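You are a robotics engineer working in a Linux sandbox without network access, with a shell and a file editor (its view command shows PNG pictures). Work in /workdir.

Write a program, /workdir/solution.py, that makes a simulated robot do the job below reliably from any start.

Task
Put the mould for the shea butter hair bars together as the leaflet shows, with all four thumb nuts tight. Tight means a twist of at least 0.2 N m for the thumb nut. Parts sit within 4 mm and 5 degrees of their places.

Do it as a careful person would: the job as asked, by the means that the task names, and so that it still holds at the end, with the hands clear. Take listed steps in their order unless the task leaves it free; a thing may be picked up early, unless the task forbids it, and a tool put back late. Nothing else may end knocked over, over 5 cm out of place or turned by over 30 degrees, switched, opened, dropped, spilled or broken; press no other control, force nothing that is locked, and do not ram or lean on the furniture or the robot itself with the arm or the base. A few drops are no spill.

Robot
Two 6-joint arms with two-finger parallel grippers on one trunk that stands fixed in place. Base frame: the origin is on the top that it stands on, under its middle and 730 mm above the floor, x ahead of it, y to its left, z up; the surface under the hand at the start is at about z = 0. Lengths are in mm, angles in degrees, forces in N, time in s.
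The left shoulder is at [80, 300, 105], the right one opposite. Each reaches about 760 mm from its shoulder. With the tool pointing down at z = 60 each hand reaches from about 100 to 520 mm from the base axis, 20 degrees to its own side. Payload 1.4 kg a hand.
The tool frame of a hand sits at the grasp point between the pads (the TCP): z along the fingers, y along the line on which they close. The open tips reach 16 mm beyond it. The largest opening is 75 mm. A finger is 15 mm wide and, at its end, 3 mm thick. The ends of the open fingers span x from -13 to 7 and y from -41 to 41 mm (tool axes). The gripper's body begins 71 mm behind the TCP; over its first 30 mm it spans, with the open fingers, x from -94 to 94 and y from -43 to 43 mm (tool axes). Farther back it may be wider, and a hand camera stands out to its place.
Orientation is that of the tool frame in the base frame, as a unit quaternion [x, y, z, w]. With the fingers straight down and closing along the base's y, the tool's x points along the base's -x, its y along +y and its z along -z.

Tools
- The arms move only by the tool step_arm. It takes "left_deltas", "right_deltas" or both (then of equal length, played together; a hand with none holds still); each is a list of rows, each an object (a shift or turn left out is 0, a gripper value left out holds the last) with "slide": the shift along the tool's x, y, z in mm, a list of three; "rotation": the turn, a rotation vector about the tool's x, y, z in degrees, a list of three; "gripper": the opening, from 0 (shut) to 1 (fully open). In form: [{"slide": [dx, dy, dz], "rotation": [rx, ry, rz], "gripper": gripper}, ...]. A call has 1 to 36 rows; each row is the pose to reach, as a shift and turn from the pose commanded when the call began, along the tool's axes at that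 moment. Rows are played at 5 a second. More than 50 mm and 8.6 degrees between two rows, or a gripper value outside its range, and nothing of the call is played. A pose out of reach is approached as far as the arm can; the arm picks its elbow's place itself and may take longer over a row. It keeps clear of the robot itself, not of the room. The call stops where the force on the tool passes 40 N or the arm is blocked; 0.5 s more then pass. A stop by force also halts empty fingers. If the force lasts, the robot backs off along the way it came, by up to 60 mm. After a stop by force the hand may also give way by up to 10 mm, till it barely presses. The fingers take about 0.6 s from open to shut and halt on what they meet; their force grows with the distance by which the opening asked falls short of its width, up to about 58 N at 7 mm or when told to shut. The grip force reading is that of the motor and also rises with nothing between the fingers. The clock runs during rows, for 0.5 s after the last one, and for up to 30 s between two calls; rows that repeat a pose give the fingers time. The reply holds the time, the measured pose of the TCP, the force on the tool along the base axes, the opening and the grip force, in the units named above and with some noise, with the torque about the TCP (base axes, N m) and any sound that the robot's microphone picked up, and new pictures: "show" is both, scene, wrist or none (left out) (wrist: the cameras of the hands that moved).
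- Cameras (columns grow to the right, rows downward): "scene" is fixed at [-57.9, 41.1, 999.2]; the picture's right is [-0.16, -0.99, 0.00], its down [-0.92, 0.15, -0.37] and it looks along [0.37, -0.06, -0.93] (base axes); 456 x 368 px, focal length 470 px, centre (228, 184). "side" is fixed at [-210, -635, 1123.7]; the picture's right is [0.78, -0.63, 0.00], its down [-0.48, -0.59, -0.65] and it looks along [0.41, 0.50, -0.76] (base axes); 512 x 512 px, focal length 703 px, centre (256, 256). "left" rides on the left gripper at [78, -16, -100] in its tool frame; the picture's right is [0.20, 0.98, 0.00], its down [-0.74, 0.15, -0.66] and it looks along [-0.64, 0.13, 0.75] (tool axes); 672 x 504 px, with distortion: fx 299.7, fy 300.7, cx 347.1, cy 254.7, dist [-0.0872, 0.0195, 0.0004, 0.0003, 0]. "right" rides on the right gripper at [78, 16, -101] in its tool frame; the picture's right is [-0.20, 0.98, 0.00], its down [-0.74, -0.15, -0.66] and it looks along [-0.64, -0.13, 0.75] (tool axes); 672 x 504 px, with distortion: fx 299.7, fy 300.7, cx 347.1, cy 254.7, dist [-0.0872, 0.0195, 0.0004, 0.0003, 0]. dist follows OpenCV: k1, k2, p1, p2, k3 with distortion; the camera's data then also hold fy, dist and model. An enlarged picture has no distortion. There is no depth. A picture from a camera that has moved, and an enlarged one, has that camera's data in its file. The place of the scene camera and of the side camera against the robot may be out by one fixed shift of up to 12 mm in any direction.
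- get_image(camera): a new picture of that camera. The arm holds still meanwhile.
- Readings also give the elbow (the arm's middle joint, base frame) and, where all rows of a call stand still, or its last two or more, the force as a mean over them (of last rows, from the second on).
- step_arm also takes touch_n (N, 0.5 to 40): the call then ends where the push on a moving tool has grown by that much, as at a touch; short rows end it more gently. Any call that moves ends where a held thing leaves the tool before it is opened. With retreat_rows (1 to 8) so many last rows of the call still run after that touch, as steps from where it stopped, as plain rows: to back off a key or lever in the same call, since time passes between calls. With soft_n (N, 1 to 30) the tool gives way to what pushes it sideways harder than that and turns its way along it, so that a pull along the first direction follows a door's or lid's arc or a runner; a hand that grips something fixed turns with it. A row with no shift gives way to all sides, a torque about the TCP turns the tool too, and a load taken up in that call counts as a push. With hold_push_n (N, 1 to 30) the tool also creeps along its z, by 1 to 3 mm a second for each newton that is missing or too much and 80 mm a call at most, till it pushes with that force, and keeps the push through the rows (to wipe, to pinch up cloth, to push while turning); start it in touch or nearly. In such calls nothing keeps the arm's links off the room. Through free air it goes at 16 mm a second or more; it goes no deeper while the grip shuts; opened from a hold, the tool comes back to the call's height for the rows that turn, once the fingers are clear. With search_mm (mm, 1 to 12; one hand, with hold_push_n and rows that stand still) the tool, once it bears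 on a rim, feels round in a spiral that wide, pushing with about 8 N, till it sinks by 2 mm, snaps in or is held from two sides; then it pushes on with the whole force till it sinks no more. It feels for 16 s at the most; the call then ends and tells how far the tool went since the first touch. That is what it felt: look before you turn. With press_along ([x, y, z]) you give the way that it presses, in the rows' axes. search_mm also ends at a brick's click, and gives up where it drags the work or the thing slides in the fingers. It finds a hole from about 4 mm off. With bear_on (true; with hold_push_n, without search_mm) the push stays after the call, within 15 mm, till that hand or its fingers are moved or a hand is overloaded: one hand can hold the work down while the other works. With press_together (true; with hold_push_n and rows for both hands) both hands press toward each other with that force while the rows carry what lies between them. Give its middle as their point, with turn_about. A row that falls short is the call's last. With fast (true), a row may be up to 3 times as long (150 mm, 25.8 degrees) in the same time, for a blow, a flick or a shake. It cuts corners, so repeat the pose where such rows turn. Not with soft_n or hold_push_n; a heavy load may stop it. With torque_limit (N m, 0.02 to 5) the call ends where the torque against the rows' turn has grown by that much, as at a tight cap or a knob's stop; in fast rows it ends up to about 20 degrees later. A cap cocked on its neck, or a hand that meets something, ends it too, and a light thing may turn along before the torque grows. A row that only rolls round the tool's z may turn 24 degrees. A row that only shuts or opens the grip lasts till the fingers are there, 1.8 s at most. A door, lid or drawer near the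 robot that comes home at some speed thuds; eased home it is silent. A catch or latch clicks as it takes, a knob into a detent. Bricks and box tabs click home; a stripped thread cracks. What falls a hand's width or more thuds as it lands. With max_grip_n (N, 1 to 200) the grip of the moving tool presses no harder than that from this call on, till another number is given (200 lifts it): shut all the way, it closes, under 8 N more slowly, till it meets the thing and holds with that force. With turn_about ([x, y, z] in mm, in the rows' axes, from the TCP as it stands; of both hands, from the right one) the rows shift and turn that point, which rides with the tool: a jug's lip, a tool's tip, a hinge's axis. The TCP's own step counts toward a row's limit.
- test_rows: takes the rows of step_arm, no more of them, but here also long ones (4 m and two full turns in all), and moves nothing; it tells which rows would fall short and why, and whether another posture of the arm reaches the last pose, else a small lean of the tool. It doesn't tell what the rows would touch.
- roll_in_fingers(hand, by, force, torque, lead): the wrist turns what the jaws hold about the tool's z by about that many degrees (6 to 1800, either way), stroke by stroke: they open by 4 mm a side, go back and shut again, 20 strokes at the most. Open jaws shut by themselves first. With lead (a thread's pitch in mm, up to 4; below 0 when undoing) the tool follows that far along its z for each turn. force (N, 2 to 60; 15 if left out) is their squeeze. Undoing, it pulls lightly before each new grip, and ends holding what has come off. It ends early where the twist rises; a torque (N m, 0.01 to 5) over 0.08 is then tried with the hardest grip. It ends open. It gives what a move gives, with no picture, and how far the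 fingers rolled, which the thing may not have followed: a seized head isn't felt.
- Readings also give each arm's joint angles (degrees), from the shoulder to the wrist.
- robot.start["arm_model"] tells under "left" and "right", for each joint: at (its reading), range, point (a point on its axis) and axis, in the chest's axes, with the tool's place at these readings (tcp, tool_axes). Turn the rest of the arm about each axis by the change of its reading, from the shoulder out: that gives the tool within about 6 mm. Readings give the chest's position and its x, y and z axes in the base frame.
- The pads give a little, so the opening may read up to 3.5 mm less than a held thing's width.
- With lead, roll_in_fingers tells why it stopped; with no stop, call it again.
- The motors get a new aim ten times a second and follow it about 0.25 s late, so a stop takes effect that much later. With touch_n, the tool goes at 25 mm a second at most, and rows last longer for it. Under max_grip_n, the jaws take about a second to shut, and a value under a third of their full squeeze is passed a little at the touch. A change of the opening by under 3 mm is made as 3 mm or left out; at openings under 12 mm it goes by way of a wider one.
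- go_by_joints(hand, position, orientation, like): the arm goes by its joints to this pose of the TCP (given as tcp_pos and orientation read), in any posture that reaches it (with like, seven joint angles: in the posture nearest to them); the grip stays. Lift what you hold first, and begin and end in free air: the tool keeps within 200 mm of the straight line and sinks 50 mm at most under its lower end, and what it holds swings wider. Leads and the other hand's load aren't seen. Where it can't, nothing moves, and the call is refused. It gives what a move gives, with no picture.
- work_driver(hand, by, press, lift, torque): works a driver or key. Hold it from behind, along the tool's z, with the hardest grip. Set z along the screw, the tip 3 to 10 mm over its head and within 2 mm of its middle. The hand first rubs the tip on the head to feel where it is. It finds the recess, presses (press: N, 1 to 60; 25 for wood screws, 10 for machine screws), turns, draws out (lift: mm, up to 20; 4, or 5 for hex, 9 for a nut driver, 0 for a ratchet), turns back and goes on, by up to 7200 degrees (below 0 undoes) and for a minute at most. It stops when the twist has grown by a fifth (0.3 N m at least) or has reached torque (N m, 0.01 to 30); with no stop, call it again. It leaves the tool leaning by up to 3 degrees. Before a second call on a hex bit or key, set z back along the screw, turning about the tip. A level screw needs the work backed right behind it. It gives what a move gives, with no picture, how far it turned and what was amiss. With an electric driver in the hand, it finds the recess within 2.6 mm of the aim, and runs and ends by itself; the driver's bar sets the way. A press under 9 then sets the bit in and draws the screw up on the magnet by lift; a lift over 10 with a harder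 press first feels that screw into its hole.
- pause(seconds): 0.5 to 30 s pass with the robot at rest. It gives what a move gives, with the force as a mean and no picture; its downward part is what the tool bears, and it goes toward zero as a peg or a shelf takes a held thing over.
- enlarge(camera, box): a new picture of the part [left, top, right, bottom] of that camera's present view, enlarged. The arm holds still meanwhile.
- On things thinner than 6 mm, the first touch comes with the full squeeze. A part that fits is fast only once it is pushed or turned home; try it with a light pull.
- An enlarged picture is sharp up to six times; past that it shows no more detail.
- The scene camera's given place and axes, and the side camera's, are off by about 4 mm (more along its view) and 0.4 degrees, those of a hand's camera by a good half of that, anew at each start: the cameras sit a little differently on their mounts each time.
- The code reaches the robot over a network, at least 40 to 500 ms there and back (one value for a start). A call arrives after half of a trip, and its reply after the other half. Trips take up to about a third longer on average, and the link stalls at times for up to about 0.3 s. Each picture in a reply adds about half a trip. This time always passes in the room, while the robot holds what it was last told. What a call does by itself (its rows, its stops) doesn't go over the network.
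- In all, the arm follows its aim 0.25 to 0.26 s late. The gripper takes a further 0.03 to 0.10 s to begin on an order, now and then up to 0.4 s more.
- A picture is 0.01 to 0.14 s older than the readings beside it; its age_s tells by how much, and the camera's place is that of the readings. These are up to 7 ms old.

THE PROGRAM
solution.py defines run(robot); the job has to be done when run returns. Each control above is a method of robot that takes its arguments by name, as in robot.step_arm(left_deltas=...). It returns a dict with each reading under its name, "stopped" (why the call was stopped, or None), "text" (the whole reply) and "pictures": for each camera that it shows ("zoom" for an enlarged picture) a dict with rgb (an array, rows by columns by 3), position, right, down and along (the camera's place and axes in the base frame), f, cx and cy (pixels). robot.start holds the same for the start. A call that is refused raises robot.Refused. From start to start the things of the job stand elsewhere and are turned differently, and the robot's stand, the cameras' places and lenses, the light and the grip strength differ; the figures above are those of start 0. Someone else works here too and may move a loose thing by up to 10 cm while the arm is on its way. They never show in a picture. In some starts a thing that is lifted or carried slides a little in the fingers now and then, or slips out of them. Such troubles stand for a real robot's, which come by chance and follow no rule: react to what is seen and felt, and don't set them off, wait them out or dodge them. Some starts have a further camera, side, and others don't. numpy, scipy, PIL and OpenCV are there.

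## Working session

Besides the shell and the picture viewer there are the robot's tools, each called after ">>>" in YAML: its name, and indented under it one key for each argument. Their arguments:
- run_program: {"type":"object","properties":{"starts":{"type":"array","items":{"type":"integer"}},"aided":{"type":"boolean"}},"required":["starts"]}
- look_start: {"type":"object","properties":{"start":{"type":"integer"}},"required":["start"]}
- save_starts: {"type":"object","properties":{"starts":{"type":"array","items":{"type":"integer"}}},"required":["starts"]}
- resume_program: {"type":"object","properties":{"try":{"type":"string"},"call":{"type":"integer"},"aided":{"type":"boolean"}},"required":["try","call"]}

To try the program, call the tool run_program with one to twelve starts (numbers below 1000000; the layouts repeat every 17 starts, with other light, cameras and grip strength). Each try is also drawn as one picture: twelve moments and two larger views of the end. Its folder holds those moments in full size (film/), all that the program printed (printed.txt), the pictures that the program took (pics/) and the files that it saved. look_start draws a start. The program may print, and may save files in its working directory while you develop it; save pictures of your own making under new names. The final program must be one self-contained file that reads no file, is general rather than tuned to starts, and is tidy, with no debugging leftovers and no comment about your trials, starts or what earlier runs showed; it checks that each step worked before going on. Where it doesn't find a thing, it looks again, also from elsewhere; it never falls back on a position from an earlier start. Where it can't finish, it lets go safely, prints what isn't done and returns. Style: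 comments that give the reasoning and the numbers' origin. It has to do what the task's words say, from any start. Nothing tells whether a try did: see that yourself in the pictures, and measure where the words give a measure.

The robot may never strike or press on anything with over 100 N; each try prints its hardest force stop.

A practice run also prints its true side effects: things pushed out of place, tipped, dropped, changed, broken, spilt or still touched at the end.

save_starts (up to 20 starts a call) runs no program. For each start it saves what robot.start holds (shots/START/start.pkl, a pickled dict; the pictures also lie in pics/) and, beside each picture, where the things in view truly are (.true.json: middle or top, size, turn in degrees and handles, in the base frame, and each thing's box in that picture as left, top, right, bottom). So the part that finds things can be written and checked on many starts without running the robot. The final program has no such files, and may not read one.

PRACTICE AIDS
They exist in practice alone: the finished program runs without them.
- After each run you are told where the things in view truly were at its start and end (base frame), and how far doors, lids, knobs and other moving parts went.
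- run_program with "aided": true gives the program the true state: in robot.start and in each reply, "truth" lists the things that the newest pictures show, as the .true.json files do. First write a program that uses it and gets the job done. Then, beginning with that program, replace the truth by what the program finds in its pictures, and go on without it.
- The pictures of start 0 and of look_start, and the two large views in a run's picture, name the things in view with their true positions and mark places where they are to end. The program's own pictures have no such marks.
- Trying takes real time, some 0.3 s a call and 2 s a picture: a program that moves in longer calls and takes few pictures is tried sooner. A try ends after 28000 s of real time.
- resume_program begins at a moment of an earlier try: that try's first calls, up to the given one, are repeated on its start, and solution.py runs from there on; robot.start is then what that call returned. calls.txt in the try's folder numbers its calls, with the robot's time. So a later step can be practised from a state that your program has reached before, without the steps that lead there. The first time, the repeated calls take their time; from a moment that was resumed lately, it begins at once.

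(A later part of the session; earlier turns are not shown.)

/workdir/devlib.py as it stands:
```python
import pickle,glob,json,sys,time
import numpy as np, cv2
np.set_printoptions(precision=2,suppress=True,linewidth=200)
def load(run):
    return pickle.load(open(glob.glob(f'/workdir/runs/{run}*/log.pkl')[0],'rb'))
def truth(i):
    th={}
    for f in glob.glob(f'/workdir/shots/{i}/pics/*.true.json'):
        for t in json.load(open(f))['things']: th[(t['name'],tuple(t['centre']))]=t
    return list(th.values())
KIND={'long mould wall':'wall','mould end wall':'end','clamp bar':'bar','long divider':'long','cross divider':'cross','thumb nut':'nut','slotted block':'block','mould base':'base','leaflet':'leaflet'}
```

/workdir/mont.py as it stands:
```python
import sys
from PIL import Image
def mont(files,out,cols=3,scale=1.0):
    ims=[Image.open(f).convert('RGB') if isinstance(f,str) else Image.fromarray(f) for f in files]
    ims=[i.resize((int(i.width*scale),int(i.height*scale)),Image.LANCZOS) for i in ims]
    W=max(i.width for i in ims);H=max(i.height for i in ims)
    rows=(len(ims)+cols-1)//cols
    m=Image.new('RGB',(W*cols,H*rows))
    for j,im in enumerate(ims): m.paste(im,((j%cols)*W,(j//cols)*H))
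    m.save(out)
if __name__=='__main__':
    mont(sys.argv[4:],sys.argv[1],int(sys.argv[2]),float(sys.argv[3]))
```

```bash
cd /workdir; sed -n 1,270p src/i_job.py
```

```text
# ----------------------------------------------------------------------------------------------
# The job.
# ----------------------------------------------------------------------------------------------
FLOOR = PLATE[2]
RIM = FLOOR + WALL[2]
# The leaflet's steps with the places on the base. The walls' grooves (at their -y) face inward.
STEPS = {
    "wall": [flat_pose(0, side * STUD_Y, FLOOR, 90 - 90 * side) for side in (1, -1)],
    "end": [flat_pose(side * END_X, 0, FLOOR, -90 * side) for side in (1, -1)],
    "long": [flat_pose(0, 0, FLOOR, 0)],
    "cross": [flat_pose(x, 0, FLOOR, 90) for x in (0, -CELL, CELL)],
    "bar": [flat_pose(side * STUD_X, 0, RIM, 90) for side in (1, -1)],
    "nut": [flat_pose(x, y, RIM + BAR[2], 0) for x in (-STUD_X, STUD_X) for y in (-STUD_Y, STUD_Y)]}
# The height at which a part meets what guides it, and the turns that leave it the same.
ENTRY = {"wall": STUD_TOP, "end": RIM, "long": RIM, "cross": RIM, "bar": STUD_TOP, "nut": STUD_TOP}
GUIDES = {"end": "wall", "long": "end", "cross": "wall"}
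TURNS = {"wall": [0], "end": [0], "long": [0, 180], "cross": [0, 180], "bar": [0, 180], "nut": range(0, 360, 20)}
NUT_OPENING = NUT[0] + 18
NUT_GRASP = GRASPS["nut"].poses[GRASPS["nut"].final][0]
HOVER = 7.0                # a move ends up to 3 mm low
# The cost of putting a part down and taking it again. An end wall only just stands by itself, a divider does not.
SECOND_GRASP = {"wall": 6, "end": 14, "long": np.inf, "cross": np.inf, "bar": 6, "nut": 6}
# The studs and grooves take a part that is up to 1.4 mm off. Where it does not go in, these aims are tried in turn.
AIMS = [(0, 0), (0, 0), (0, 1.2), (0, -1.2), (1.4, 0), (-1.4, 0)]


def turned(kind, place):
    """All poses of a part that fill this place."""
    return np.array([place @ flat_pose(0, 0, 0, yaw) for yaw in TURNS[kind]])


class Job(Bench):
    def __init__(self, robot):
        super().__init__(robot)
        self.errand = None     # the place that the part in hand is to go to
        self.turning = None    # the arm and the nut, while that is on its thread but not yet tight
        self.shunned = {}      # extra costs of the grasps, by part and arm

    def free_places(self, kind):
        taken_places = [part.local[:2, 3] for part in self.riders(self.base) if part.kind == kind]
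        return [P for P in STEPS[kind] if all(np.linalg.norm(P[:2, 3] - there) > 15 for there in taken_places)]

    def seat(self, kind, place):
        """Where a part ends. One that goes into grooves is lined up with them, as their walls have play."""
        guides = [part for part in self.riders(self.base) if part.kind == GUIDES.get(kind)]
        if guides:
            notches = np.vstack([apply(inverse(place) @ guide.local, guide.shape.notches) for guide in guides])
            first, last = sorted(notches[np.abs(notches[:, 1]) < 10], key=lambda notch: notch[0])
            middle, way = (first + last) / 2, last - first
            place = place @ flat_pose(middle[0], middle[1], 0, math.degrees(math.atan2(way[1], way[0])))
        return self.base.pose() @ place

    def plan(self, kind):
        """The part to take next, the arm and grasp for it, and its place; or else a spot on the table from where
        it can be taken better. All parts of the kind are weighed together, so that the last one fits too."""
        parts = [part for part in self.parts if part.kind == kind and part.parent is not self.base]
        places, grasps = self.free_places(kind), GRASPS[kind]
        # Costs by part or place, by arm and by grasp.
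        take = np.array([[Room(arm, [part], planning=True).costs(kind, part.pose() @ grasps.poses, grasps.rises) + grasps.costs
                          + self.shunned.get((part, arm), 0) for arm in self.arms] for part in parts])
        put = np.full((len(places),) + take.shape[1:], np.inf)
        for (j, place), (a, arm) in itertools.product(enumerate(places), enumerate(self.arms)):
            seats = self.base.pose() @ turned(kind, place)
            tools = seats[:, None] @ grasps.poses[grasps.final]
            put[j, a, grasps.final] = Room(arm, planning=True).costs(kind, tools, ENTRY[kind] + HOVER - place[2, 3]).min(0)
            if kind == "nut":    # the wrist rolls by 240 degrees at most; shorter strokes make slow work
                stroke = 2 * len(self.strokes(Room(arm, self.base.family(), planning=True), place, NUT_GRASP)[0])
                put[j, a] += ((240 - stroke) / 50) ** 2 if stroke >= 50 else np.inf
        direct = take[:, None] + put
        twice = take[:, None] + (put + grasps.costs).min((1, 2))[:, None, None] + SECOND_GRASP[kind]
        least = np.minimum(direct, twice).min((2, 3)).clip(0, 999)
        order = min(itertools.permutations(range(len(places))), key=lambda o: least[range(len(o)), o].sum())
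        i, j = min(enumerate(order), key=lambda pair: least[pair])
        part, costs, spots = parts[i], np.array([direct[i, j], twice[i, j]]), None
        for margin in (6, 0):
            for way, a, g in np.transpose(np.unravel_index(np.argsort(costs, None), costs.shape))[:np.isfinite(costs).sum()][:60]:
                arm, spot = self.arms[a], None
                if not self.within_reach(arm, part, g, margin):
                    continue
                if way:
                    spots, onward = self.spots(part, put[j]) if spots is None else (spots, onward)
                    there = onward + Room(arm, [part], planning=True).costs(kind, spots @ grasps.poses[g], 20)
                    if not np.isfinite(there).any():
                        continue
                    spot = spots[np.argmin(there)]
                TRACE("say", f"plan {kind} {arm.name} cost {costs[way, a, g]:.1f} spot {way} margin {margin} grasp {grasps.poses[g][:3, 3]} {grasps.poses[g][:3, 2]}")  # DBG
                return part, arm, g, places[j], spot
        raise Trouble(f"no hand can bring the {kind} to its place")

    def within_reach(self, arm, part, g, margin):
        """Near the arm's own foot, asks the robot whether it would go to this grasp and margin mm further in."""
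        grasps, room = GRASPS[part.kind], Room(arm, [part], planning=True)
        T = part.pose() @ grasps.poses[g]
        inward = (*arm.kinematics.base, T[2, 3]) - T[:3, 3]
        if np.linalg.norm(inward) > 220:
            return True
        self.withdraw(self.other(arm), self.other(arm).post)
        opening, near = room.opening_for(part.kind, T), shifted(T, grasps.rises[g] * UP)
        low = arm.posture(np.array([near, T, shifted(T, margin * unit(inward)), shifted(near, margin * unit(inward))]))
        return arm.allowed([*room.column(near, opening)[::-1], *low], opening)

    def spots(self, part, put):
        """Poses for a part on the table, 30 mm from all known things and where the first picture shows it bare,
        and the cost of going on from each, given that of placing it with each arm and grasp."""
        grid = itertools.product(range(130, 460, 30), self.base.middle()[1] + np.arange(-420, 421, 30),
                                 [0] if part.kind == "nut" else range(0, 360, 20))
        poses = np.array([flat_pose(x, y, 0, yaw) for x, y, yaw in grid])
        poses = poses[self.world.random.permutation(len(poses))[:2000]]
        footprints = apply(poses, np.unique(hull_points(part.shape) * (1, 1, 0), axis=0))
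        seen = apply(inverse(self.overview.camera.pose()), footprints)
        edges, shrink = self.overview.maps([], 8)
        busy = look_up((edges.max(0)[None], shrink), 0, self.overview.project(seen)).max(1)
        bare = self.overview.shows(seen, 10).all(1) & (busy < 0.15)
        poses = poses[bare & (Room(self.arms[0], [part], planning=True).distances(footprints).min(1) > 30)][:150]
        grasps, onward = GRASPS[part.kind], np.full(len(poses), np.inf)
        for arm, costs in zip(self.arms, put + grasps.costs):
            for g in np.argsort(costs)[:10]:
                take = Room(arm, [part], loaded=False, planning=True).costs(part.kind, poses @ grasps.poses[g], grasps.rises[g])
                onward = np.minimum(onward, take + costs[g])
        return poses, onward

    def steer(self, arm, point, shift, yaw):
        """Shifts a point that rides with the hand a little, level, and turns it. The wrist's joints do it finest."""
        J = jacobian(arm.links, point)[[0, 1, 5], 3:] * np.c_[[1, 1, 2]]
        arm.nudge(np.r_[0, 0, 0, np.linalg.solve(J.T @ J + 0.02 * np.eye(3), J.T @ (*shift[:2], 2 * yaw))])

    def descend(self, arm, T, opening):
        """From the height for carrying straight down to a tool pose."""
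        above = [q for q in Room(arm).column(T, opening) if arm.tool_at(q)[2, 3] < arm.tool.pose()[2, 3] - 10]
        goal = arm.posture(T)
        if arm.leeway(goal) < 0.5:
            raise Trouble(f"out of the {arm.name} arm's reach")
        arm.go([*above[::-1], goal], 20)

    def pick(self, arm, part, g):
        kind = part.kind
        grasp, rise = GRASPS[kind].poses[g], GRASPS[kind].rises[g] * UP
        opening = Room(arm, [part]).opening_for(kind, part.pose() @ grasp)
        slack = (opening - part.shape.size[1]) / 2
        self.travel(arm, Room(arm).column(shifted(part.pose() @ grasp, rise), opening)[-1], opening)
        self.sight(arm, part)
        for _ in range(4):
            self.descend(arm, shifted(part.pose() @ grasp, rise), opening)
            self.sight(arm, part)
            miss = inverse(shifted(part.pose() @ grasp, rise)) @ arm.tool.pose()
            TRACE("say", f"near {miss[:3, 3]} {turn_of(miss)}")  # DBG
            if abs(miss[1, 3]) < max(slack - 1.5, 2) and np.linalg.norm(miss[:3, 3]) < 6:
                break
        arm.straight(part.pose() @ grasp, 8)
        for _ in range(3):
            self.sight(arm, part)
            goal, tool = part.pose() @ grasp, arm.tool.pose()
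            miss, turn = goal[:3, 3] - tool[:3, 3], turn_of(goal @ inverse(tool))
            TRACE("say", f"at grasp {miss} {turn}")  # DBG
            if miss[2] < -5:
                raise Trouble(f"the fingers did not get down beside the {kind}")
            if abs(miss @ tool[:3, 1]) < 1.3 and np.linalg.norm(miss[:2]) < 2.5 and abs(turn[2]) < 1.5:
                break
            self.steer(arm, tool[:3, 3], miss, turn[2])
        local = inverse(arm.tool.pose()) @ part.pose()
        arm.grip(0)
        if not max(0.8, part.shape.size[1] - 4) < arm.opening < part.shape.size[1] + 2:    # the pads give by up to 3.5
            width = arm.opening
            arm.grip(opening)
            raise Trouble(f"the fingers shut to {width:.1f} mm on the {kind}")
        # The jaws have squared the part and brought it to their middle.
        across = np.array([0, 1.0 if kind == "nut" else np.sign(local[1, 1]), 0])
        upward = unit(local[:3, 2] * (1, 0, 1))
        local[:3, :3], local[1, 3] = np.c_[cross(across, upward), across, upward], 0
        if part.parent:
            part.parent.shove(1, 0.5)
        part.put(arm.tool, local, [0.7, 0.25, 0.7, 0.25, 0.7, 0.25])
        arm.held = part
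        self.draw_out(arm, 16)

    def draw_out(self, arm, least):
        """Lifts a held part straight up by at least so much, and out of the mould's studs and grooves if it is in them."""
        part = arm.held
        inside = (np.abs(apply(inverse(self.base.pose()), part.middle())[:2]) < np.array(PLATE[:2]) / 2).all()
        rise = max(least, inside * (ENTRY[part.kind] + HOVER - self.height_of(part)))
        if rise > 3:
            arm.straight(shifted(arm.tool.pose(), rise * UP), 6, free=False)

    def bring(self, arm, poses, rise):
        """Carries the held part to above the best of these poses, and returns that one's number."""
        self.rise(arm)
        tools = np.array(poses) @ inverse(arm.held.local)
        costs = Room(arm, loaded=False).costs(arm.held.kind, tools, rise).clip(0, 99) - arm.leeway(arm.posture(tools)) / 100
        best = int(np.argmin(costs))
        entry = shifted(poses[best], (rise - HOVER) * UP) @ inverse(arm.held.local)
        self.travel(arm, Room(arm).column(entry, arm.opening)[-1])
        return best

    def let_go(self, arm):
        """Opens the fingers and lifts them clear of the part."""
        part, arm.held = arm.held, None
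        arm.grip(Room(arm, [part]).opening_for(part.kind, arm.tool.pose()))
        arm.go(Room(arm).column(arm.tool.pose(), arm.opening)[:2], 10, free=False)

    def set_down(self, arm, spot):
        part = arm.held
        self.bring(arm, [spot], 20)
        self.look(arm)
        self.descend(arm, shifted(spot, 12 * UP) @ inverse(part.local), arm.opening)
        self.look(arm)
        arm.straight(shifted(spot, -1.5 * UP) @ inverse(part.local), 5, free=False)
        part.lie(flat_pose(*part.pose()[:2, 3], 0, yaw_of(part.pose())), 2, 2)
        self.let_go(arm)
        self.sight(arm, part)

    def check_held(self, arm):
        if not self.check(arm, arm.held):
            raise Trouble(f"the {arm.held.kind} does not show over the mould")

    def shoulder(self, arm, q, T):
        """The turn of the joints by which the shoulder alone lifts a part by 1 mm, and the shift that goes with it.
        With the other joints stuck in their friction, that is the straightest short move the arm can make."""
        shift = jacobian(arm.chain(q), T[:3, 3])[:3, 1]
        return np.eye(6)[1] / shift[2], shift / shift[2]

    def line_up(self, arm, place, aim):
        """Brings the held part to where the shoulder alone will lower it into its guides."""
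        part, half = arm.held, arm.held.shape.size[0] / 2
        for _ in range(7):
            goal = shifted(self.seat(part.kind, place), (ENTRY[part.kind] - place[2, 3]) * UP) @ pose((*aim, 0))
            T, q = part.pose(), arm.posture(goal @ inverse(part.local))
            height = T[2, 3] - goal[2, 3]
            lift, shift = self.shoulder(arm, arm.q, T)
            landing = arm.tool_at(arm.q - height * lift) @ part.local
            miss, turn = goal[:3, 3] - landing[:3, 3], turn_of(goal @ inverse(landing))
            yaw = 0 if part.kind == "nut" else turn[2]
            worst = np.linalg.norm(miss[:2]) + half * abs(math.radians(yaw))
            TRACE("say", f"line up {miss} {turn} height {height:.1f} worst {worst:.2f} leeway {arm.leeway(q):.1f}")  # DBG
            if worst > 5 or not 2.5 < height < 12 or np.linalg.norm(turn[:2]) > 2:
                if arm.leeway(q) < -1:
                    raise Trouble(f"the {part.kind} cannot be held straight over its place")
                arm.go([q + HOVER * self.shoulder(arm, q, goal)[0]], 12)
            elif worst > 0.9:
                self.steer(arm, T[:3, 3], miss, yaw)
            else:
                return
            self.check_held(arm)

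    def height_of(self, part):
        """Of the highest point of a part's underside over the base."""
        T = inverse(self.base.pose()) @ part.pose()
        return T[2, 3] + abs(T[2, 0]) * part.shape.size[0] / 2

    def insert(self, arm, place):
        part, kind = arm.held, arm.held.kind
        options = turned(kind, place)
        if kind == "nut":
            options = self.arc(arm, part, shifted(place, (STUD_TOP - place[2, 3]) * UP), inverse(part.local))[0][:1]
            options[:, 2, 3] = place[2, 3]
        place = options[self.bring(arm, self.base.pose() @ options, ENTRY[kind] - place[2, 3] + HOVER)]
        self.check_held(arm)
        for aim in AIMS:
            self.line_up(arm, place, aim)
            lift = self.shoulder(arm, arm.q, part.pose())[0]
            arm.go([arm.q - (self.height_of(part) - ENTRY[kind] + 8) * lift], 4, free=False)
            self.base.shove(0.3, 0.15)
            self.check_held(arm)
            TRACE("say", f"dipped {self.height_of(part) - ENTRY[kind]:.1f} {(inverse(self.seat(kind, place)) @ part.pose())[:3, 3]}")  # DBG
            if kind == "nut":
                if self.catch_thread(arm, place):
                    return self.screw(arm, part, firm=False)
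            elif self.height_of(part) < ENTRY[kind] - 2.8:    # one that has met the rim is seen within 1 mm of it
                return self.lower(arm, place)
```

```bash
cd /workdir; sed -n 270,520p src/i_job.py
```

```text
                return self.lower(arm, place)
            else:
                arm.go([arm.q + HOVER * lift], 5, free=False)
            self.check_held(arm)
        raise Trouble(f"the {kind} does not go in")

    def lower(self, arm, place):
        """Lowers a part that is in its guides to its seat, lets go of it and checks that it sits there."""
        part, kind = arm.held, arm.held.kind
        for press in (1, 3, 6):
            arm.straight(shifted(self.seat(kind, place), -press * UP) @ inverse(part.local), 7, free=False)
            self.base.shove(1, 0.5)
            self.check_held(arm)
            TRACE("say", f"lowered {(inverse(self.seat(kind, place)) @ part.pose())[:3, 3]} {self.height_of(part) - place[2, 3]:.1f}")  # DBG
            if self.height_of(part) < place[2, 3] + 2.5:
                break
        held_at = inverse(self.base.pose()) @ part.pose()
        seated = inverse(self.base.pose()) @ self.seat(kind, place)
        part.put(self.base, seated, [0.7, 0.6, 2, 0.7, 1, 0.4])
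        self.let_go(arm)
        self.base.shove(1, 0.5)
        for local, spread in ((seated, [0.7, 0.6, 2, 0.7, 1, 0.4]), (held_at, [3, 3, 5, 3, 4, 2]), (held_at, [10] * 6)):
            part.put(self.base, local, spread)
            part.known = self.check(arm, part)
            if part.known:
                break
        miss = inverse(place) @ part.local
        TRACE("say", f"placed {miss[:3, 3]} {turn_of(miss)} match {part.match:.2f}")  # DBG
        distance, angle = gap(place, part.local)
        if not part.known or distance > 3 or angle > 4:
            part.put(None, part.pose(), [2] * 6)
            raise Trouble(f"the {kind} does not sit in its place")
        part.put(self.base, place @ flat_pose(*miss[:2, 3], 0, yaw_of(miss)), [0.4, 0.3, 0.1, 0.3, 0.05, 0.2])

    def strokes(self, room, at, grasp):
        """The longest clockwise turn that a hand with this grasp can give a nut at this pose on the base: the
        nut's poses, 2 degrees apart, and the arm's postures."""
        poses = np.array([at @ flat_pose(0, 0, 0, -yaw) for yaw in range(0, 720, 2)])
        q = room.arm.posture(self.base.pose() @ poses @ grasp)
        fit = room.arm.leeway(q) > 4
        fit[fit] = room.strain(q[fit], NUT_OPENING) < 12
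        run = max(np.split(np.arange(len(fit)), np.flatnonzero(~fit)), key=len)[1:]
        return poses[run], q[run]

    def arc(self, arm, nut, at, grasp):
        """That turn as things stand, and the number of the posture in it that the arm is nearest to."""
        poses, q = self.strokes(Room(arm, [nut, *self.base.family()]), at, grasp)
        if len(q) < 20:
            raise Trouble(f"the {arm.name} hand has no room to turn the nut")
        return poses, q, int(np.argmin(np.abs(q[:, 5] - arm.q[5])))

    def catch_thread(self, arm, place):
        """Turns the held nut while pressing it on the stud, then pulls at it lightly. Returns whether it stays."""
        nut = arm.held
        _, q, here = self.arc(arm, nut, shifted(place, (STUD_TOP - 7 - place[2, 3]) * UP), inverse(nut.local))
        arm.follow([*q[here + 1::3], q[-1]], free=False)
        self.base.shove(1, 0.5)
        self.check_held(arm)
        TRACE("say", f"turned {(inverse(self.base.pose() @ place) @ nut.pose())[:3, 3]} lag {q[-1] - arm.q}")  # DBG
        lift = self.shoulder(arm, arm.q, nut.pose())[0]
        arm.go([arm.q + HOVER * lift], 5, free=False)
        self.check_held(arm)
        TRACE("say", f"pulled {(inverse(self.base.pose() @ place) @ nut.pose())[:3, 3]}")  # DBG
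        height = self.height_of(nut)
        if height > STUD_TOP + 0.5:
            arm.follow(q[::-4] + (7 + HOVER) * lift)
            return False
        arm.held = None
        nut.put(self.base, shifted(place, (height - place[2, 3]) * UP), [0.2, 0.2, 1, 0.3, 0.3, 0])
        return True

    def wind_back(self, arm, nut):
        """Opens the fingers and takes them back round a nut, 3 mm higher so that the tips clear the clamp bar.
        Returns how many degrees the next stroke has."""
        arm.grip(NUT_OPENING, relax=True)
        arm.regain()
        _, q, here = self.arc(arm, nut, nut.local, NUT_GRASP)
        back = q[here::-1] + 3 * self.shoulder(arm, arm.q, nut.pose())[0]
        arm.follow([back[0], *back[3:-5:8], *back[-5::2], q[0], q[0]], fast=True)
        self.base.shove(1, 0.5)
        nut.loosen([0, 0, 0.5, 0, 0, 0])
        if not self.check(arm, nut):
            self.lose(nut)
            raise Trouble("the nut does not show on its stud")
        TRACE("say", f"wound back arc {2 * len(q)} nut {nut.local[2, 3] - RIM - BAR[2]:.1f} hand {(inverse(arm.tool.pose()) @ nut.pose())[:3, 3]} base {self.base.middle()} {yaw_of(self.base.pose()):.1f}")  # DBG
        return 2 * len(q)

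    def spin(self, arm, nut):
        """One quick stroke. The call ends at 0.22 N m, though up to 20 degrees late; a grip of 40 N slips at
        about 0.55 N m and so spares the thread. Returns whether the nut resisted."""
        arm.grip(0, 40)
        _, q, here = self.arc(arm, nut, shifted(nut.local, -0.5 * UP), NUT_GRASP)
        path = np.array([*q[here + 1:here + 4:2], *q[here + 7:-5:6], *q[-5::2]])
        aims = arm.aims_for(path, np.sign(np.diff(path, axis=0, prepend=q[here:here + 1])))
        try:
            for half in np.array_split(aims, 2):    # a row's turn has to be under half a turn to tell its sense
                arm.play(half, fast=True, torque_limit=0.22)
                TRACE("say", f"spin lag {arm.aim - arm.reading} M {arm.reply[arm.name + '_moment']} width {arm.opening}")  # DBG
        except Stopped:
            if arm.opening < NUT[0] - 6:
                raise
            return True
        return arm.reply[arm.name + "_moment"][2] > 0.25

    def tighten(self, arm, nut):
        """Twists with the hardest grip, 2 degrees at a time, and returns whether the nut has taken its torque."""
        arm.grip(0)
        _, q, here = self.arc(arm, nut, nut.local, NUT_GRASP)
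        path, twists = q[here:here + 21] - q[here] + arm.q, []
        for before, goal in zip(path, path[1:]):
            senses = np.sign(goal - before) * (np.abs(goal - before) > 0.1)
            arm.play([arm.aims_for(goal, senses)] * 3)
            twists.append(arm.reply[arm.name + "_moment"][2])
            TRACE("say", f"twist {twists[-1]} lag {arm.aim - arm.reading} F {arm.reply[arm.name + '_contact_force']} M {arm.reply[arm.name + '_moment']} width {arm.opening} {arm.reply[arm.name + '_finger_force']}")  # DBG
            if twists[-1] > 0.55 or np.sum(np.array(twists) > 0.38) >= 5:
                return True
        return False

    def screw(self, arm, nut, firm):
        """Runs a nut that the fingers are at down its stud, stroke by stroke, and tightens it."""
        self.turning, turn = (arm, nut), 0
        while turn < 4300:    # twice the six turns that take a nut from the stud's tip to its seat
            turn += self.wind_back(arm, nut)
            if not firm:
                firm = self.spin(arm, nut)
            elif self.tighten(arm, nut):
                break
            else:
                firm = False
        else:
            raise Trouble("the nut does not get tight")
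        arm.grip(NUT_OPENING, relax=True)
        arm.go(Room(arm).column(arm.tool.pose(), arm.opening)[:2], 10, free=False)
        self.base.shove(1, 0.5)
        nut.loosen([0, 0, 0.5, 0, 0, 0])
        seen = self.check(arm, nut)
        TRACE("say", f"nut done {nut.local[2, 3] - RIM - BAR[2]:.1f}")  # DBG
        if not seen or nut.local[2, 3] > RIM + BAR[2] + 2:
            raise Trouble("the nut is stiff, but not down on the clamp bar")
        self.turning = None

    def go_on_screwing(self, arm, nut):
        """Comes back from above to a nut that is on its thread."""
        above = shifted(self.base.pose() @ self.arc(arm, nut, nut.local, NUT_GRASP)[0][0] @ NUT_GRASP, 20 * UP)
        self.travel(arm, Room(arm).column(above, NUT_OPENING)[-1], NUT_OPENING)
        self.base.shove(3, 2)
        self.check(arm, nut)
        self.descend(arm, shifted(self.base.pose() @ self.arc(arm, nut, nut.local, NUT_GRASP)[0][0] @ NUT_GRASP, 20 * UP), NUT_OPENING)
        self.check(arm, nut)
        self.screw(arm, nut, firm=True)

    def lose(self, part):
        """Gives up what was known of a part's place, so that it is looked for."""
        part.put(None, part.pose(), np.zeros(6))
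        part.known = False
        if self.turning and self.turning[1] is part:
            self.turning = None

    def recover(self):
        """After a trouble: sees what the hands still hold, and lifts them clear."""
        for arm in self.arms:
            arm.regain()
            part = arm.held
            if part:
                self.look(arm)
                if arm.opening < max(0.8, part.shape.size[1] - 4) or not part.agrees():
                    print(f"the {part.kind} has left the {arm.name} hand")
                    TRACE("say", f"DROPPED {part.kind} at {part.middle()}")  # DBG
                    arm.held = None
                    self.lose(part)
                else:
                    self.draw_out(arm, 0)
            self.rise(arm)

    def shun(self, part, arm, g):
        """Makes a grasp that has failed, and those much like it, dearer."""
        poses = GRASPS[part.kind].poses
        alike = np.linalg.norm(turn_of(inverse(poses[g]) @ poses), axis=1) < 15
        self.shunned[part, arm] = self.shunned.get((part, arm), 0) + 3 * alike + 3 * (np.arange(len(poses)) == g)

    def lay_aside(self, arm):
        """Puts what a hand holds on a bare spot of the table."""
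        part = arm.held
        spots, onward = self.spots(part, np.zeros((2, len(GRASPS[part.kind].poses))))
        costs = onward.clip(0, 99) + Room(arm, loaded=False).costs(part.kind, spots @ inverse(part.local), 20)
        if not np.isfinite(costs).any():
            raise Trouble(f"there is no room for the {part.kind} on the table")
        self.set_down(arm, spots[np.argmin(costs)])

    def step(self, kind):
        """Moves one part on: to its place, or to a spot from where it can be taken better."""
        if self.turning:
            return self.go_on_screwing(*self.turning)
        for arm in self.arms:
            if arm.held:    # after a trouble: once more as it is, then with a fresh grasp if it can stand by itself
                place = self.errand
                self.errand = place if np.isinf(SECOND_GRASP[kind]) else None
                return self.lay_aside(arm) if place is None else self.insert(arm, place)
        if self.missing():
            self.survey()
        self.choose_posts()
        part, arm, grasp, place, spot = self.plan(kind)
        self.errand, watcher = place if spot is None else None, self.other(arm)
        self.withdraw(watcher, watcher.post)
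        self.sight(watcher, self.base)
        try:
            self.pick(arm, part, grasp)
            return self.insert(arm, place) if spot is None else self.set_down(arm, spot)
        except Trouble:
            self.shun(part, arm, grasp)
            raise

    def undone(self, kind):
        return len(self.free_places(kind)) + (kind == "nut" and self.turning is not None)

    def assemble(self):
        for kind, places in STEPS.items():
            steps, troubled = 2 * len(places) + 8, False    # two grasps for each part, and eight troubles
            while self.undone(kind):
                TRACE("checkpoint", self, kind)  # DBG
                if not steps:
                    raise Hopeless(f"too many troubles with the {NAMES[kind]}")
                steps -= 1
                try:
                    if troubled:
                        self.recover()
                    troubled = False
                    self.step(kind)
                except Trouble as trouble:
                    print(f"{trouble}; trying again")
                    TRACE("say", f"TROUBLE {trouble}")  # DBG
                    troubled = True

    def finish(self):
        """Puts down what a hand still holds, takes both hands away from the work, and tells how the job stands."""
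        for arm in self.arms:
            try:
                self.recover()
                if arm.held:
                    self.lay_aside(arm)
                self.withdraw(arm, arm.post)
            except Trouble as trouble:
                print(trouble)
                if arm.held:
                    arm.grip(FULLY_OPEN / 2)
                    arm.held = None
        left = [f"{self.undone(kind)} x {NAMES[kind]}" for kind in STEPS if self.undone(kind)]
        print("not done: " + ", ".join(left) if left else "the mould is together and its four nuts are tight")
```

```bash
cd /workdir; for s in 115 118; do echo == $s; grep -v "  view\|in hand" runs/016_start$s/log.txt | tail -45 | cut -c1-220; done
```

```text
== 115
 156  288.0 lowered [1.5 0.3 0.4] 1.0
 160  293.8 placed [1.8 0.5 0.2] [-0.5 -0.1 -0.2] match 0.97
 160  293.8 CHECKPOINT long ['459852', '224844'] 445
 160  293.8 plan long left cost 1.4 spot 0 margin 6 grasp [-22.   0.  44.] [ 0.  0. -1.]
 166  305.3 near [0.9 0.2 0. ] [ 0.1 -0.1  0.1]
 168  308.3 at grasp [-0.   0.6 -1.1] [-0.  0.  0.]
 174  319.7 line up [ 5.5 -2.7 -0.3] [ -3.7 -15.4  -0.2] height 59.9 worst 6.50 leeway 17.1
 177  324.1 line up [ 1.1 -0.  -0. ] [ 0.2 -0.3 -0. ] height 7.0 worst 1.15 leeway 17.2
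 178  328.4 nudge [-0.22, 0.05, -0.01] left [0.15, 0.0, -0.01, 0.08, -0.04, 0.3] trail [[1.19, 0.33, -0.05, -0.33], [1.38, 0.32, 0.05, -0.12], [1.22, 0.0, -0.14, 0.0]]
 180  328.4 line up [-0.5 -0.1 -0. ] [ 0.2 -0.1  0.2] height 7.1 worst 0.77 leeway 17.2
 183  332.7 dipped -8.8 [-0.6 -1.6 35.7]
 186  338.0 lowered [-0.3 -0.2  0.2] 0.4
 190  343.9 placed [-0.7 -1.   0.4] [-0.6 -0.2  0.6] match 0.96
 190  343.9 CHECKPOINT cross ['459852', '224872'] 520
 190  343.9 plan cross left cost 2.6 spot 0 margin 6 grasp [-4.7  0.  64. ] [ 0.2  0.  -1. ]
 191  343.9 Traceback (most recent call last):
  File "solution.py", line 226, in dev_run
    try: body(Rec(robot))
         ~~~~^^^^^^^^^^^^
  File "solution.py", line 2222, in body
    j.park(); j.assemble()
              ~~~~~~~~~~^^
  File "solution.py", line 2197, in assemble
    self.step(kind)
    ~~~~~~~~~^^^^^^
  File "solution.py", line 2174, in step
    self.sight(watcher, self.base)
    ~~~~~~~~~~^^^^^^^^^^^^^^^^^^^^
  File "solution.py", line 1663, in sight
  File "solution.py", line 1656, in look
    measure(self.world, view, [t for t in self.world.present() if t.kind != "leaflet"])
    ~~~~~~~^^^^^^^^^^^^^^^^^^^^^^^^^^^^^^^^^^^^^^^^^^^^^^^^^^^^^^^^^^^^^^^^^^^^^^^^^^^^
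  File "solution.py", line 881, in measure
    fit(world, view, things, search(world, view, things))
                             ~~~~~~^^^^^^^^^^^^^^^^^^^^^
  File "solution.py", line 803, in search
    _, moves, modes = np.linalg.svd(slopes @ root / math.sqrt(len(some)), full_matrices=False)
                      ~~~~~~~~~~~~~^^^^^^^^^^^^^^^^^^^^^^^^^^^^^^^^^^^^^^^^^^^^^^^^^^^^^^^^^^^
    u, s, vh = gufunc(a, signature=signature)
               ~~~~~~^^^^^^^^^^^^^^^^^^^^^^^^
    raise LinAlgError("SVD did not converge")
numpy.linalg.LinAlgError: SVD did not converge

== 118
  24   64.8 DROPPED wall at [443.  357.9 134.2]
  31   83.6 plan wall left cost 1.2 spot 0 margin 6 grasp [-2.  0. 41.] [ 0.  0. -1.]
  39  113.7 near [-3.4 -0.5  0.4] [ 0.4 -0.6  0.3]
  41  117.5 at grasp [-0.2  0.4 -1. ] [0.2 0.2 0. ]
  47  128.6 line up [ 1.1  2.  -0. ] [-0.7 -6.4 -0.5] height 31.3 worst 3.22 leeway 11.0
  50  132.2 line up [ 1.2  0.6 -0. ] [ 0.1 -0.1  0.3] height 5.5 worst 1.93 leeway 11.0
  51  136.2 nudge [-0.25, 0.25, 0.29] left [-0.07, 0.03, 0.01, 0.13, 0.15, 0.08] trail [[1.06, 0.15, -0.16, 0.17], [0.97, 0.29, 0.22, -0.01], [0.83, -0.0, -0.11, 0.0]]
  53  136.2 line up [-0.5  0.9 -0. ] [0.1 0.4 0.1] height 5.6 worst 1.24 leeway 11.0
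  54  140.1 nudge [0.11, 0.22, 0.11] left [0.02, 0.01, -0.03, 0.07, 0.01, -0.11] trail [[1.07, 0.15, -0.12, 0.16], [0.98, 0.29, 0.27, -0.01], [0.83, -0.0, -0.08, 0.0]]
  56  140.1 line up [-0.2  0.2 -0. ] [-0.1  0.4 -0.1] height 5.7 worst 0.49 leeway 10.9
  59  143.9 dipped -7.4 [-0.1 -0.6 58.4]
  62  150.2 lowered [ 0.4 -0.8  0.6] 0.6
  66  156.0 placed [-0.  -0.6  0.4] [ 0.3  0.1 -0.1] match 0.98
  66  156.0 CHECKPOINT wall ['330988', '200608'] 203
  66  156.0 plan wall left cost 1.3 spot 0 margin 6 grasp [ 2. -0. 41.] [-0.  0. -1.]
  67  156.0 Traceback (most recent call last):
  File "solution.py", line 226, in dev_run
    try: body(Rec(robot))
         ~~~~^^^^^^^^^^^^
  File "solution.py", line 2222, in body
    j.park(); j.assemble()
              ~~~~~~~~~~^^
  File "solution.py", line 2197, in assemble
    self.step(kind)
    ~~~~~~~~~^^^^^^
  File "solution.py", line 2174, in step
    self.sight(watcher, self.base)
    ~~~~~~~~~~^^^^^^^^^^^^^^^^^^^^
  File "solution.py", line 1663, in sight
  File "solution.py", line 1656, in look
    measure(self.world, view, [t for t in self.world.present() if t.kind != "leaflet"])
    ~~~~~~~^^^^^^^^^^^^^^^^^^^^^^^^^^^^^^^^^^^^^^^^^^^^^^^^^^^^^^^^^^^^^^^^^^^^^^^^^^^^
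  File "solution.py", line 881, in measure
    fit(world, view, things, search(world, view, things))
                             ~~~~~~^^^^^^^^^^^^^^^^^^^^^
  File "solution.py", line 803, in search
    _, moves, modes = np.linalg.svd(slopes @ root / math.sqrt(len(some)), full_matrices=False)
                      ~~~~~~~~~~~~~^^^^^^^^^^^^^^^^^^^^^^^^^^^^^^^^^^^^^^^^^^^^^^^^^^^^^^^^^^^
    u, s, vh = gufunc(a, signature=signature)
               ~~~~~~^^^^^^^^^^^^^^^^^^^^^^^^
    raise LinAlgError("SVD did not converge")
numpy.linalg.LinAlgError: SVD did not converge
```

```bash
cd /workdir; cat replay.py; grep -v "in hand" runs/016_start118/log.txt | head -40 | cut -c1-220; ls runs/016_start118 | head -80
```

```text
# offline replay of a recorded try with the current solution.py: python3 replay.py RUNDIR [last call]
from devlib import *
import os,re
from PIL import Image
class Diverged(BaseException): pass
class Fake:
    class Refused(Exception): pass
    def __init__(s,d,last=10**9):
        s.d=os.path.abspath(d); s.last=last; s.i=0
        s.replies=pickle.load(open(d+'/log.pkl','rb'))[1]
        n=int(d.rstrip('/').split('start')[1].split('_')[0]); 
        s.start=pickle.load(open(f'/workdir/shots/{n}/start.pkl','rb')) if os.path.exists(f'/workdir/shots/{n}/start.pkl') else None
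        if os.path.exists(d+'/start.pkl'): s.start=pickle.load(open(d+'/start.pkl','rb')); s.start['pictures']={os.path.basename(f)[4:-5]:s.pic(f) for f in glob.glob(s.d+'/pics/000_*.json') if 'true' not in f}
        s.pics=sorted([f for f in glob.glob(s.d+'/pics/*.json') if not os.path.basename(f).startswith('000') and 'true' not in f],key=lambda f:int(os.path.basename(f).split('_')[0]))
    def pic(s,f):
        p=json.load(open(f)); p['rgb']=np.array(Image.open(f[:-5]+'.png').convert('RGB')); return p
    def __getattr__(s,name):
        def call(**k):
            if s.i>=min(len(s.replies),s.last) or s.replies[s.i][0]!=name: raise Diverged(s.i,name)
            r=dict(s.replies[s.i][2])
            if name in('get_image','enlarge'):
                f=s.pics[sum(x[0] in('get_image','enlarge') for x in s.replies[:s.i])]; r['pictures']={os.path.basename(f).split('_')[1][:-5]:s.pic(f)}
            s.i+=1; return r
        return call
if __name__=='__main__':
    F=Fake(sys.argv[1],int(sys.argv[2]) if len(sys.argv)>2 else 10**9)
    exec(open('solution.py').read())
    os.makedirs('/tmp/rp',exist_ok=True); os.system('rm -f /tmp/rp/*'); os.chdir('/tmp/rp')
    DEV['keep']=[]
    try: run(F)
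    except Diverged as e: print('diverged',e)
   0    0.0 mount [  79.3  -15.  -100. ] match 0.99
   0    0.0 mount [  78.5   14.7 -100.1] match 0.99
   4   16.9 CHECKPOINT wall ['174836', '119336'] 14
  10   23.3   view find le189/98/73 bl127/85/100 ba181/84/100 cr24/79/16 cr24/97/0 cr24/96/0 en31/79/7 en31/80/6 lo43/55/1 wa79/90/99 wa121/89/98 ba73/100/99 ba70/100/100 nu34/100/99 nu33/100/98 nu35/100/99 nu32/100/98
  10   23.3 plan wall left cost 0.9 spot 0 margin 6 grasp [ 2. -0. 41.] [-0.  0. -1.]
  13   42.1   view right bl5/100/100 ba74/92/100 en7/100/85 en23/96/85 lo24/100/100 wa51/89/93 wa45/82/86 ba23/100/98 ba17/96/98 nu12/90/84 nu12/100/66 nu12/100/84
  15   48.6   view left ba170/88/100 wa110/90/90 wa24/99/64 ba29/100/100 ba3/60/100 nu1/100/100 nu32/100/98
  17   51.9   view left ba185/96/100 wa70/90/87 wa5/100/100 nu2/100/100 nu35/97/29
  17   51.9 near [ 2.5 -0.6 -2.6] [0.3 0.4 0.1]
  19   55.8   view left ba173/92/100 wa60/87/82 nu36/100/15
  19   55.8 at grasp [-0.7 -0.1 -1.2] [-0.1  0.3 -0.1]
  22   63.9 step_arm -> left joints allow a turn about the tool's z of: [30.0, -20.0] | stopped in row 9 (left hand): the held thing left the tool; the commanded pose is now the measured one
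  22   63.9 TROUBLE the left arm stopped: stopped in row 9 (left hand): the held thing left the tool; the commanded pose is now the measured one
  22   63.9 CHECKPOINT wall ['296652', '214280'] 77
  24   64.8   view left ba153/89/100 wa37/10/48 wa31/99/40 ba24/100/100 ba11/100/98 nu37/100/99 nu32/100/99
  24   64.8 DROPPED wall at [443.  357.9 134.2]
  31   83.6   view find le189/79/71 bl123/82/100 ba179/89/100 cr25/88/100 cr25/100/100 cr25/94/100 en30/100/97 en30/100/65 lo38/100/100 wa84/98/99 wa121/91/99 ba73/100/99 ba70/100/100 nu34/100/99 nu33/100/99 nu34/96/99 n
  31   83.6 plan wall left cost 1.2 spot 0 margin 6 grasp [-2.  0. 41.] [ 0.  0. -1.]
  34   98.3   view right bl5/100/100 ba74/93/100 en6/90/91 en17/98/84 lo18/100/100 wa51/84/94 wa46/93/89 ba22/100/99 ba17/96/99 nu12/90/81 nu12/90/71 nu12/90/84
  37  110.4   view left bl34/95/97 ba210/82/100 lo12/77/100 wa63/92/90
  39  113.7   view left bl6/100/100 ba169/93/100 wa76/98/88
  39  113.7 near [-3.4 -0.5  0.4] [ 0.4 -0.6  0.3]
  41  117.5   view left ba135/94/100 wa61/96/70
  41  117.5 at grasp [-0.2  0.4 -1. ] [0.2 0.2 0. ]
  47  128.6   view watch ba253/94/100 wa61/98/92
  47  128.6   view own ba72/95/99 wa45/97/78
  47  128.6 line up [ 1.1  2.  -0. ] [-0.7 -6.4 -0.5] height 31.3 worst 3.22 leeway 11.0
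  50  132.2   view watch ba236/93/99 wa80/97/89
  50  132.2   view own ba76/94/100 wa44/98/74
  50  132.2 line up [ 1.2  0.6 -0. ] [ 0.1 -0.1  0.3] height 5.5 worst 1.93 leeway 11.0
  51  136.2 nudge [-0.25, 0.25, 0.29] left [-0.07, 0.03, 0.01, 0.13, 0.15, 0.08] trail [[1.06, 0.15, -0.16, 0.17], [0.97, 0.29, 0.22, -0.01], [0.83, -0.0, -0.11, 0.0]]
  53  136.2   view watch ba232/92/100 wa80/97/92
  53  136.2   view own ba77/95/100 wa44/98/75
  53  136.2 line up [-0.5  0.9 -0. ] [0.1 0.4 0.1] height 5.6 worst 1.24 leeway 11.0
  54  140.1 nudge [0.11, 0.22, 0.11] left [0.02, 0.01, -0.03, 0.07, 0.01, -0.11] trail [[1.07, 0.15, -0.12, 0.16], [0.98, 0.29, 0.27, -0.01], [0.83, -0.0, -0.08, 0.0]]
  56  140.1   view watch ba233/93/100 wa80/98/92
  56  140.1   view own ba77/95/100 wa44/98/69
  56  140.1 line up [-0.2  0.2 -0. ] [-0.1  0.4 -0.1] height 5.7 worst 0.49 leeway 10.9
  59  143.9   view watch ba214/94/100 wa62/93/92
  59  143.9   view own ba78/94/100 wa44/97/79
calls.txt
ck0004.pkl
ck0022.pkl
ck0066.pkl
film
film.png
log.pkl
log.txt
o0010.jpg
o0013.jpg
o0015.jpg
o0017.jpg
o0019.jpg
o0024.jpg
o0031.jpg
o0034.jpg
o0037.jpg
o0039.jpg
o0041.jpg
o0047.jpg
o0047w.jpg
o0050.jpg
o0050w.jpg
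o0053.jpg
o0053w.jpg
o0056.jpg
o0056w.jpg
o0059.jpg
o0059w.jpg
o0062.jpg
o0062w.jpg
o0066.jpg
o0066w.jpg
pics
printed.txt
solution.py
start.pkl
```

```bash
cd /workdir; python3 mont.py v/m.png 2 1.0 runs/016_start118/o0010.jpg runs/016_start118/o0031.jpg runs/016_start118/o0019.jpg runs/016_start118/o0024.jpg; cat runs/016_start118/printed.txt; sed -n 18,26p runs/016_start118/calls.txt; time python3 replay.py runs/016_start118 2>&1 | tail -12
```

```text
the left arm stopped: stopped in row 9 (left hand): the held thing left the tool; the commanded pose is now the measured one; trying again
the wall has left the left hand
               ~~~~~~~~~~~~~^^^^^^^^^^^^^^^^^^^^^^^^^^^^^^^^^^^^^^^^^^^^^^^^^^^^^^^^^^^
    u, s, vh = gufunc(a, signature=signature)
               ~~~~~~^^^^^^^^^^^^^^^^^^^^^^^^
    raise LinAlgError("SVD did not converge")
numpy.linalg.LinAlgError: SVD did not converge

calls 67 time 156.0 cpu 12
18 55.8 s step_arm
19 56.0 s get_image
20 58.0 s step_arm
21 61.0 s step_arm
22 63.9 s step_arm
23 64.8 s go_by_joints
24 65.1 s get_image
25 71.4 s step_arm
26 79.3 s step_arm
the left arm stopped: stopped in row 9 (left hand): the held thing left the tool; the commanded pose is now the measured one; trying again
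the wall has left the left hand
calls 67 time 156.0 cpu 19
diverged (67, 'step_arm')
real	0m11.983s
user	0m18.225s
sys	0m0.572s
```

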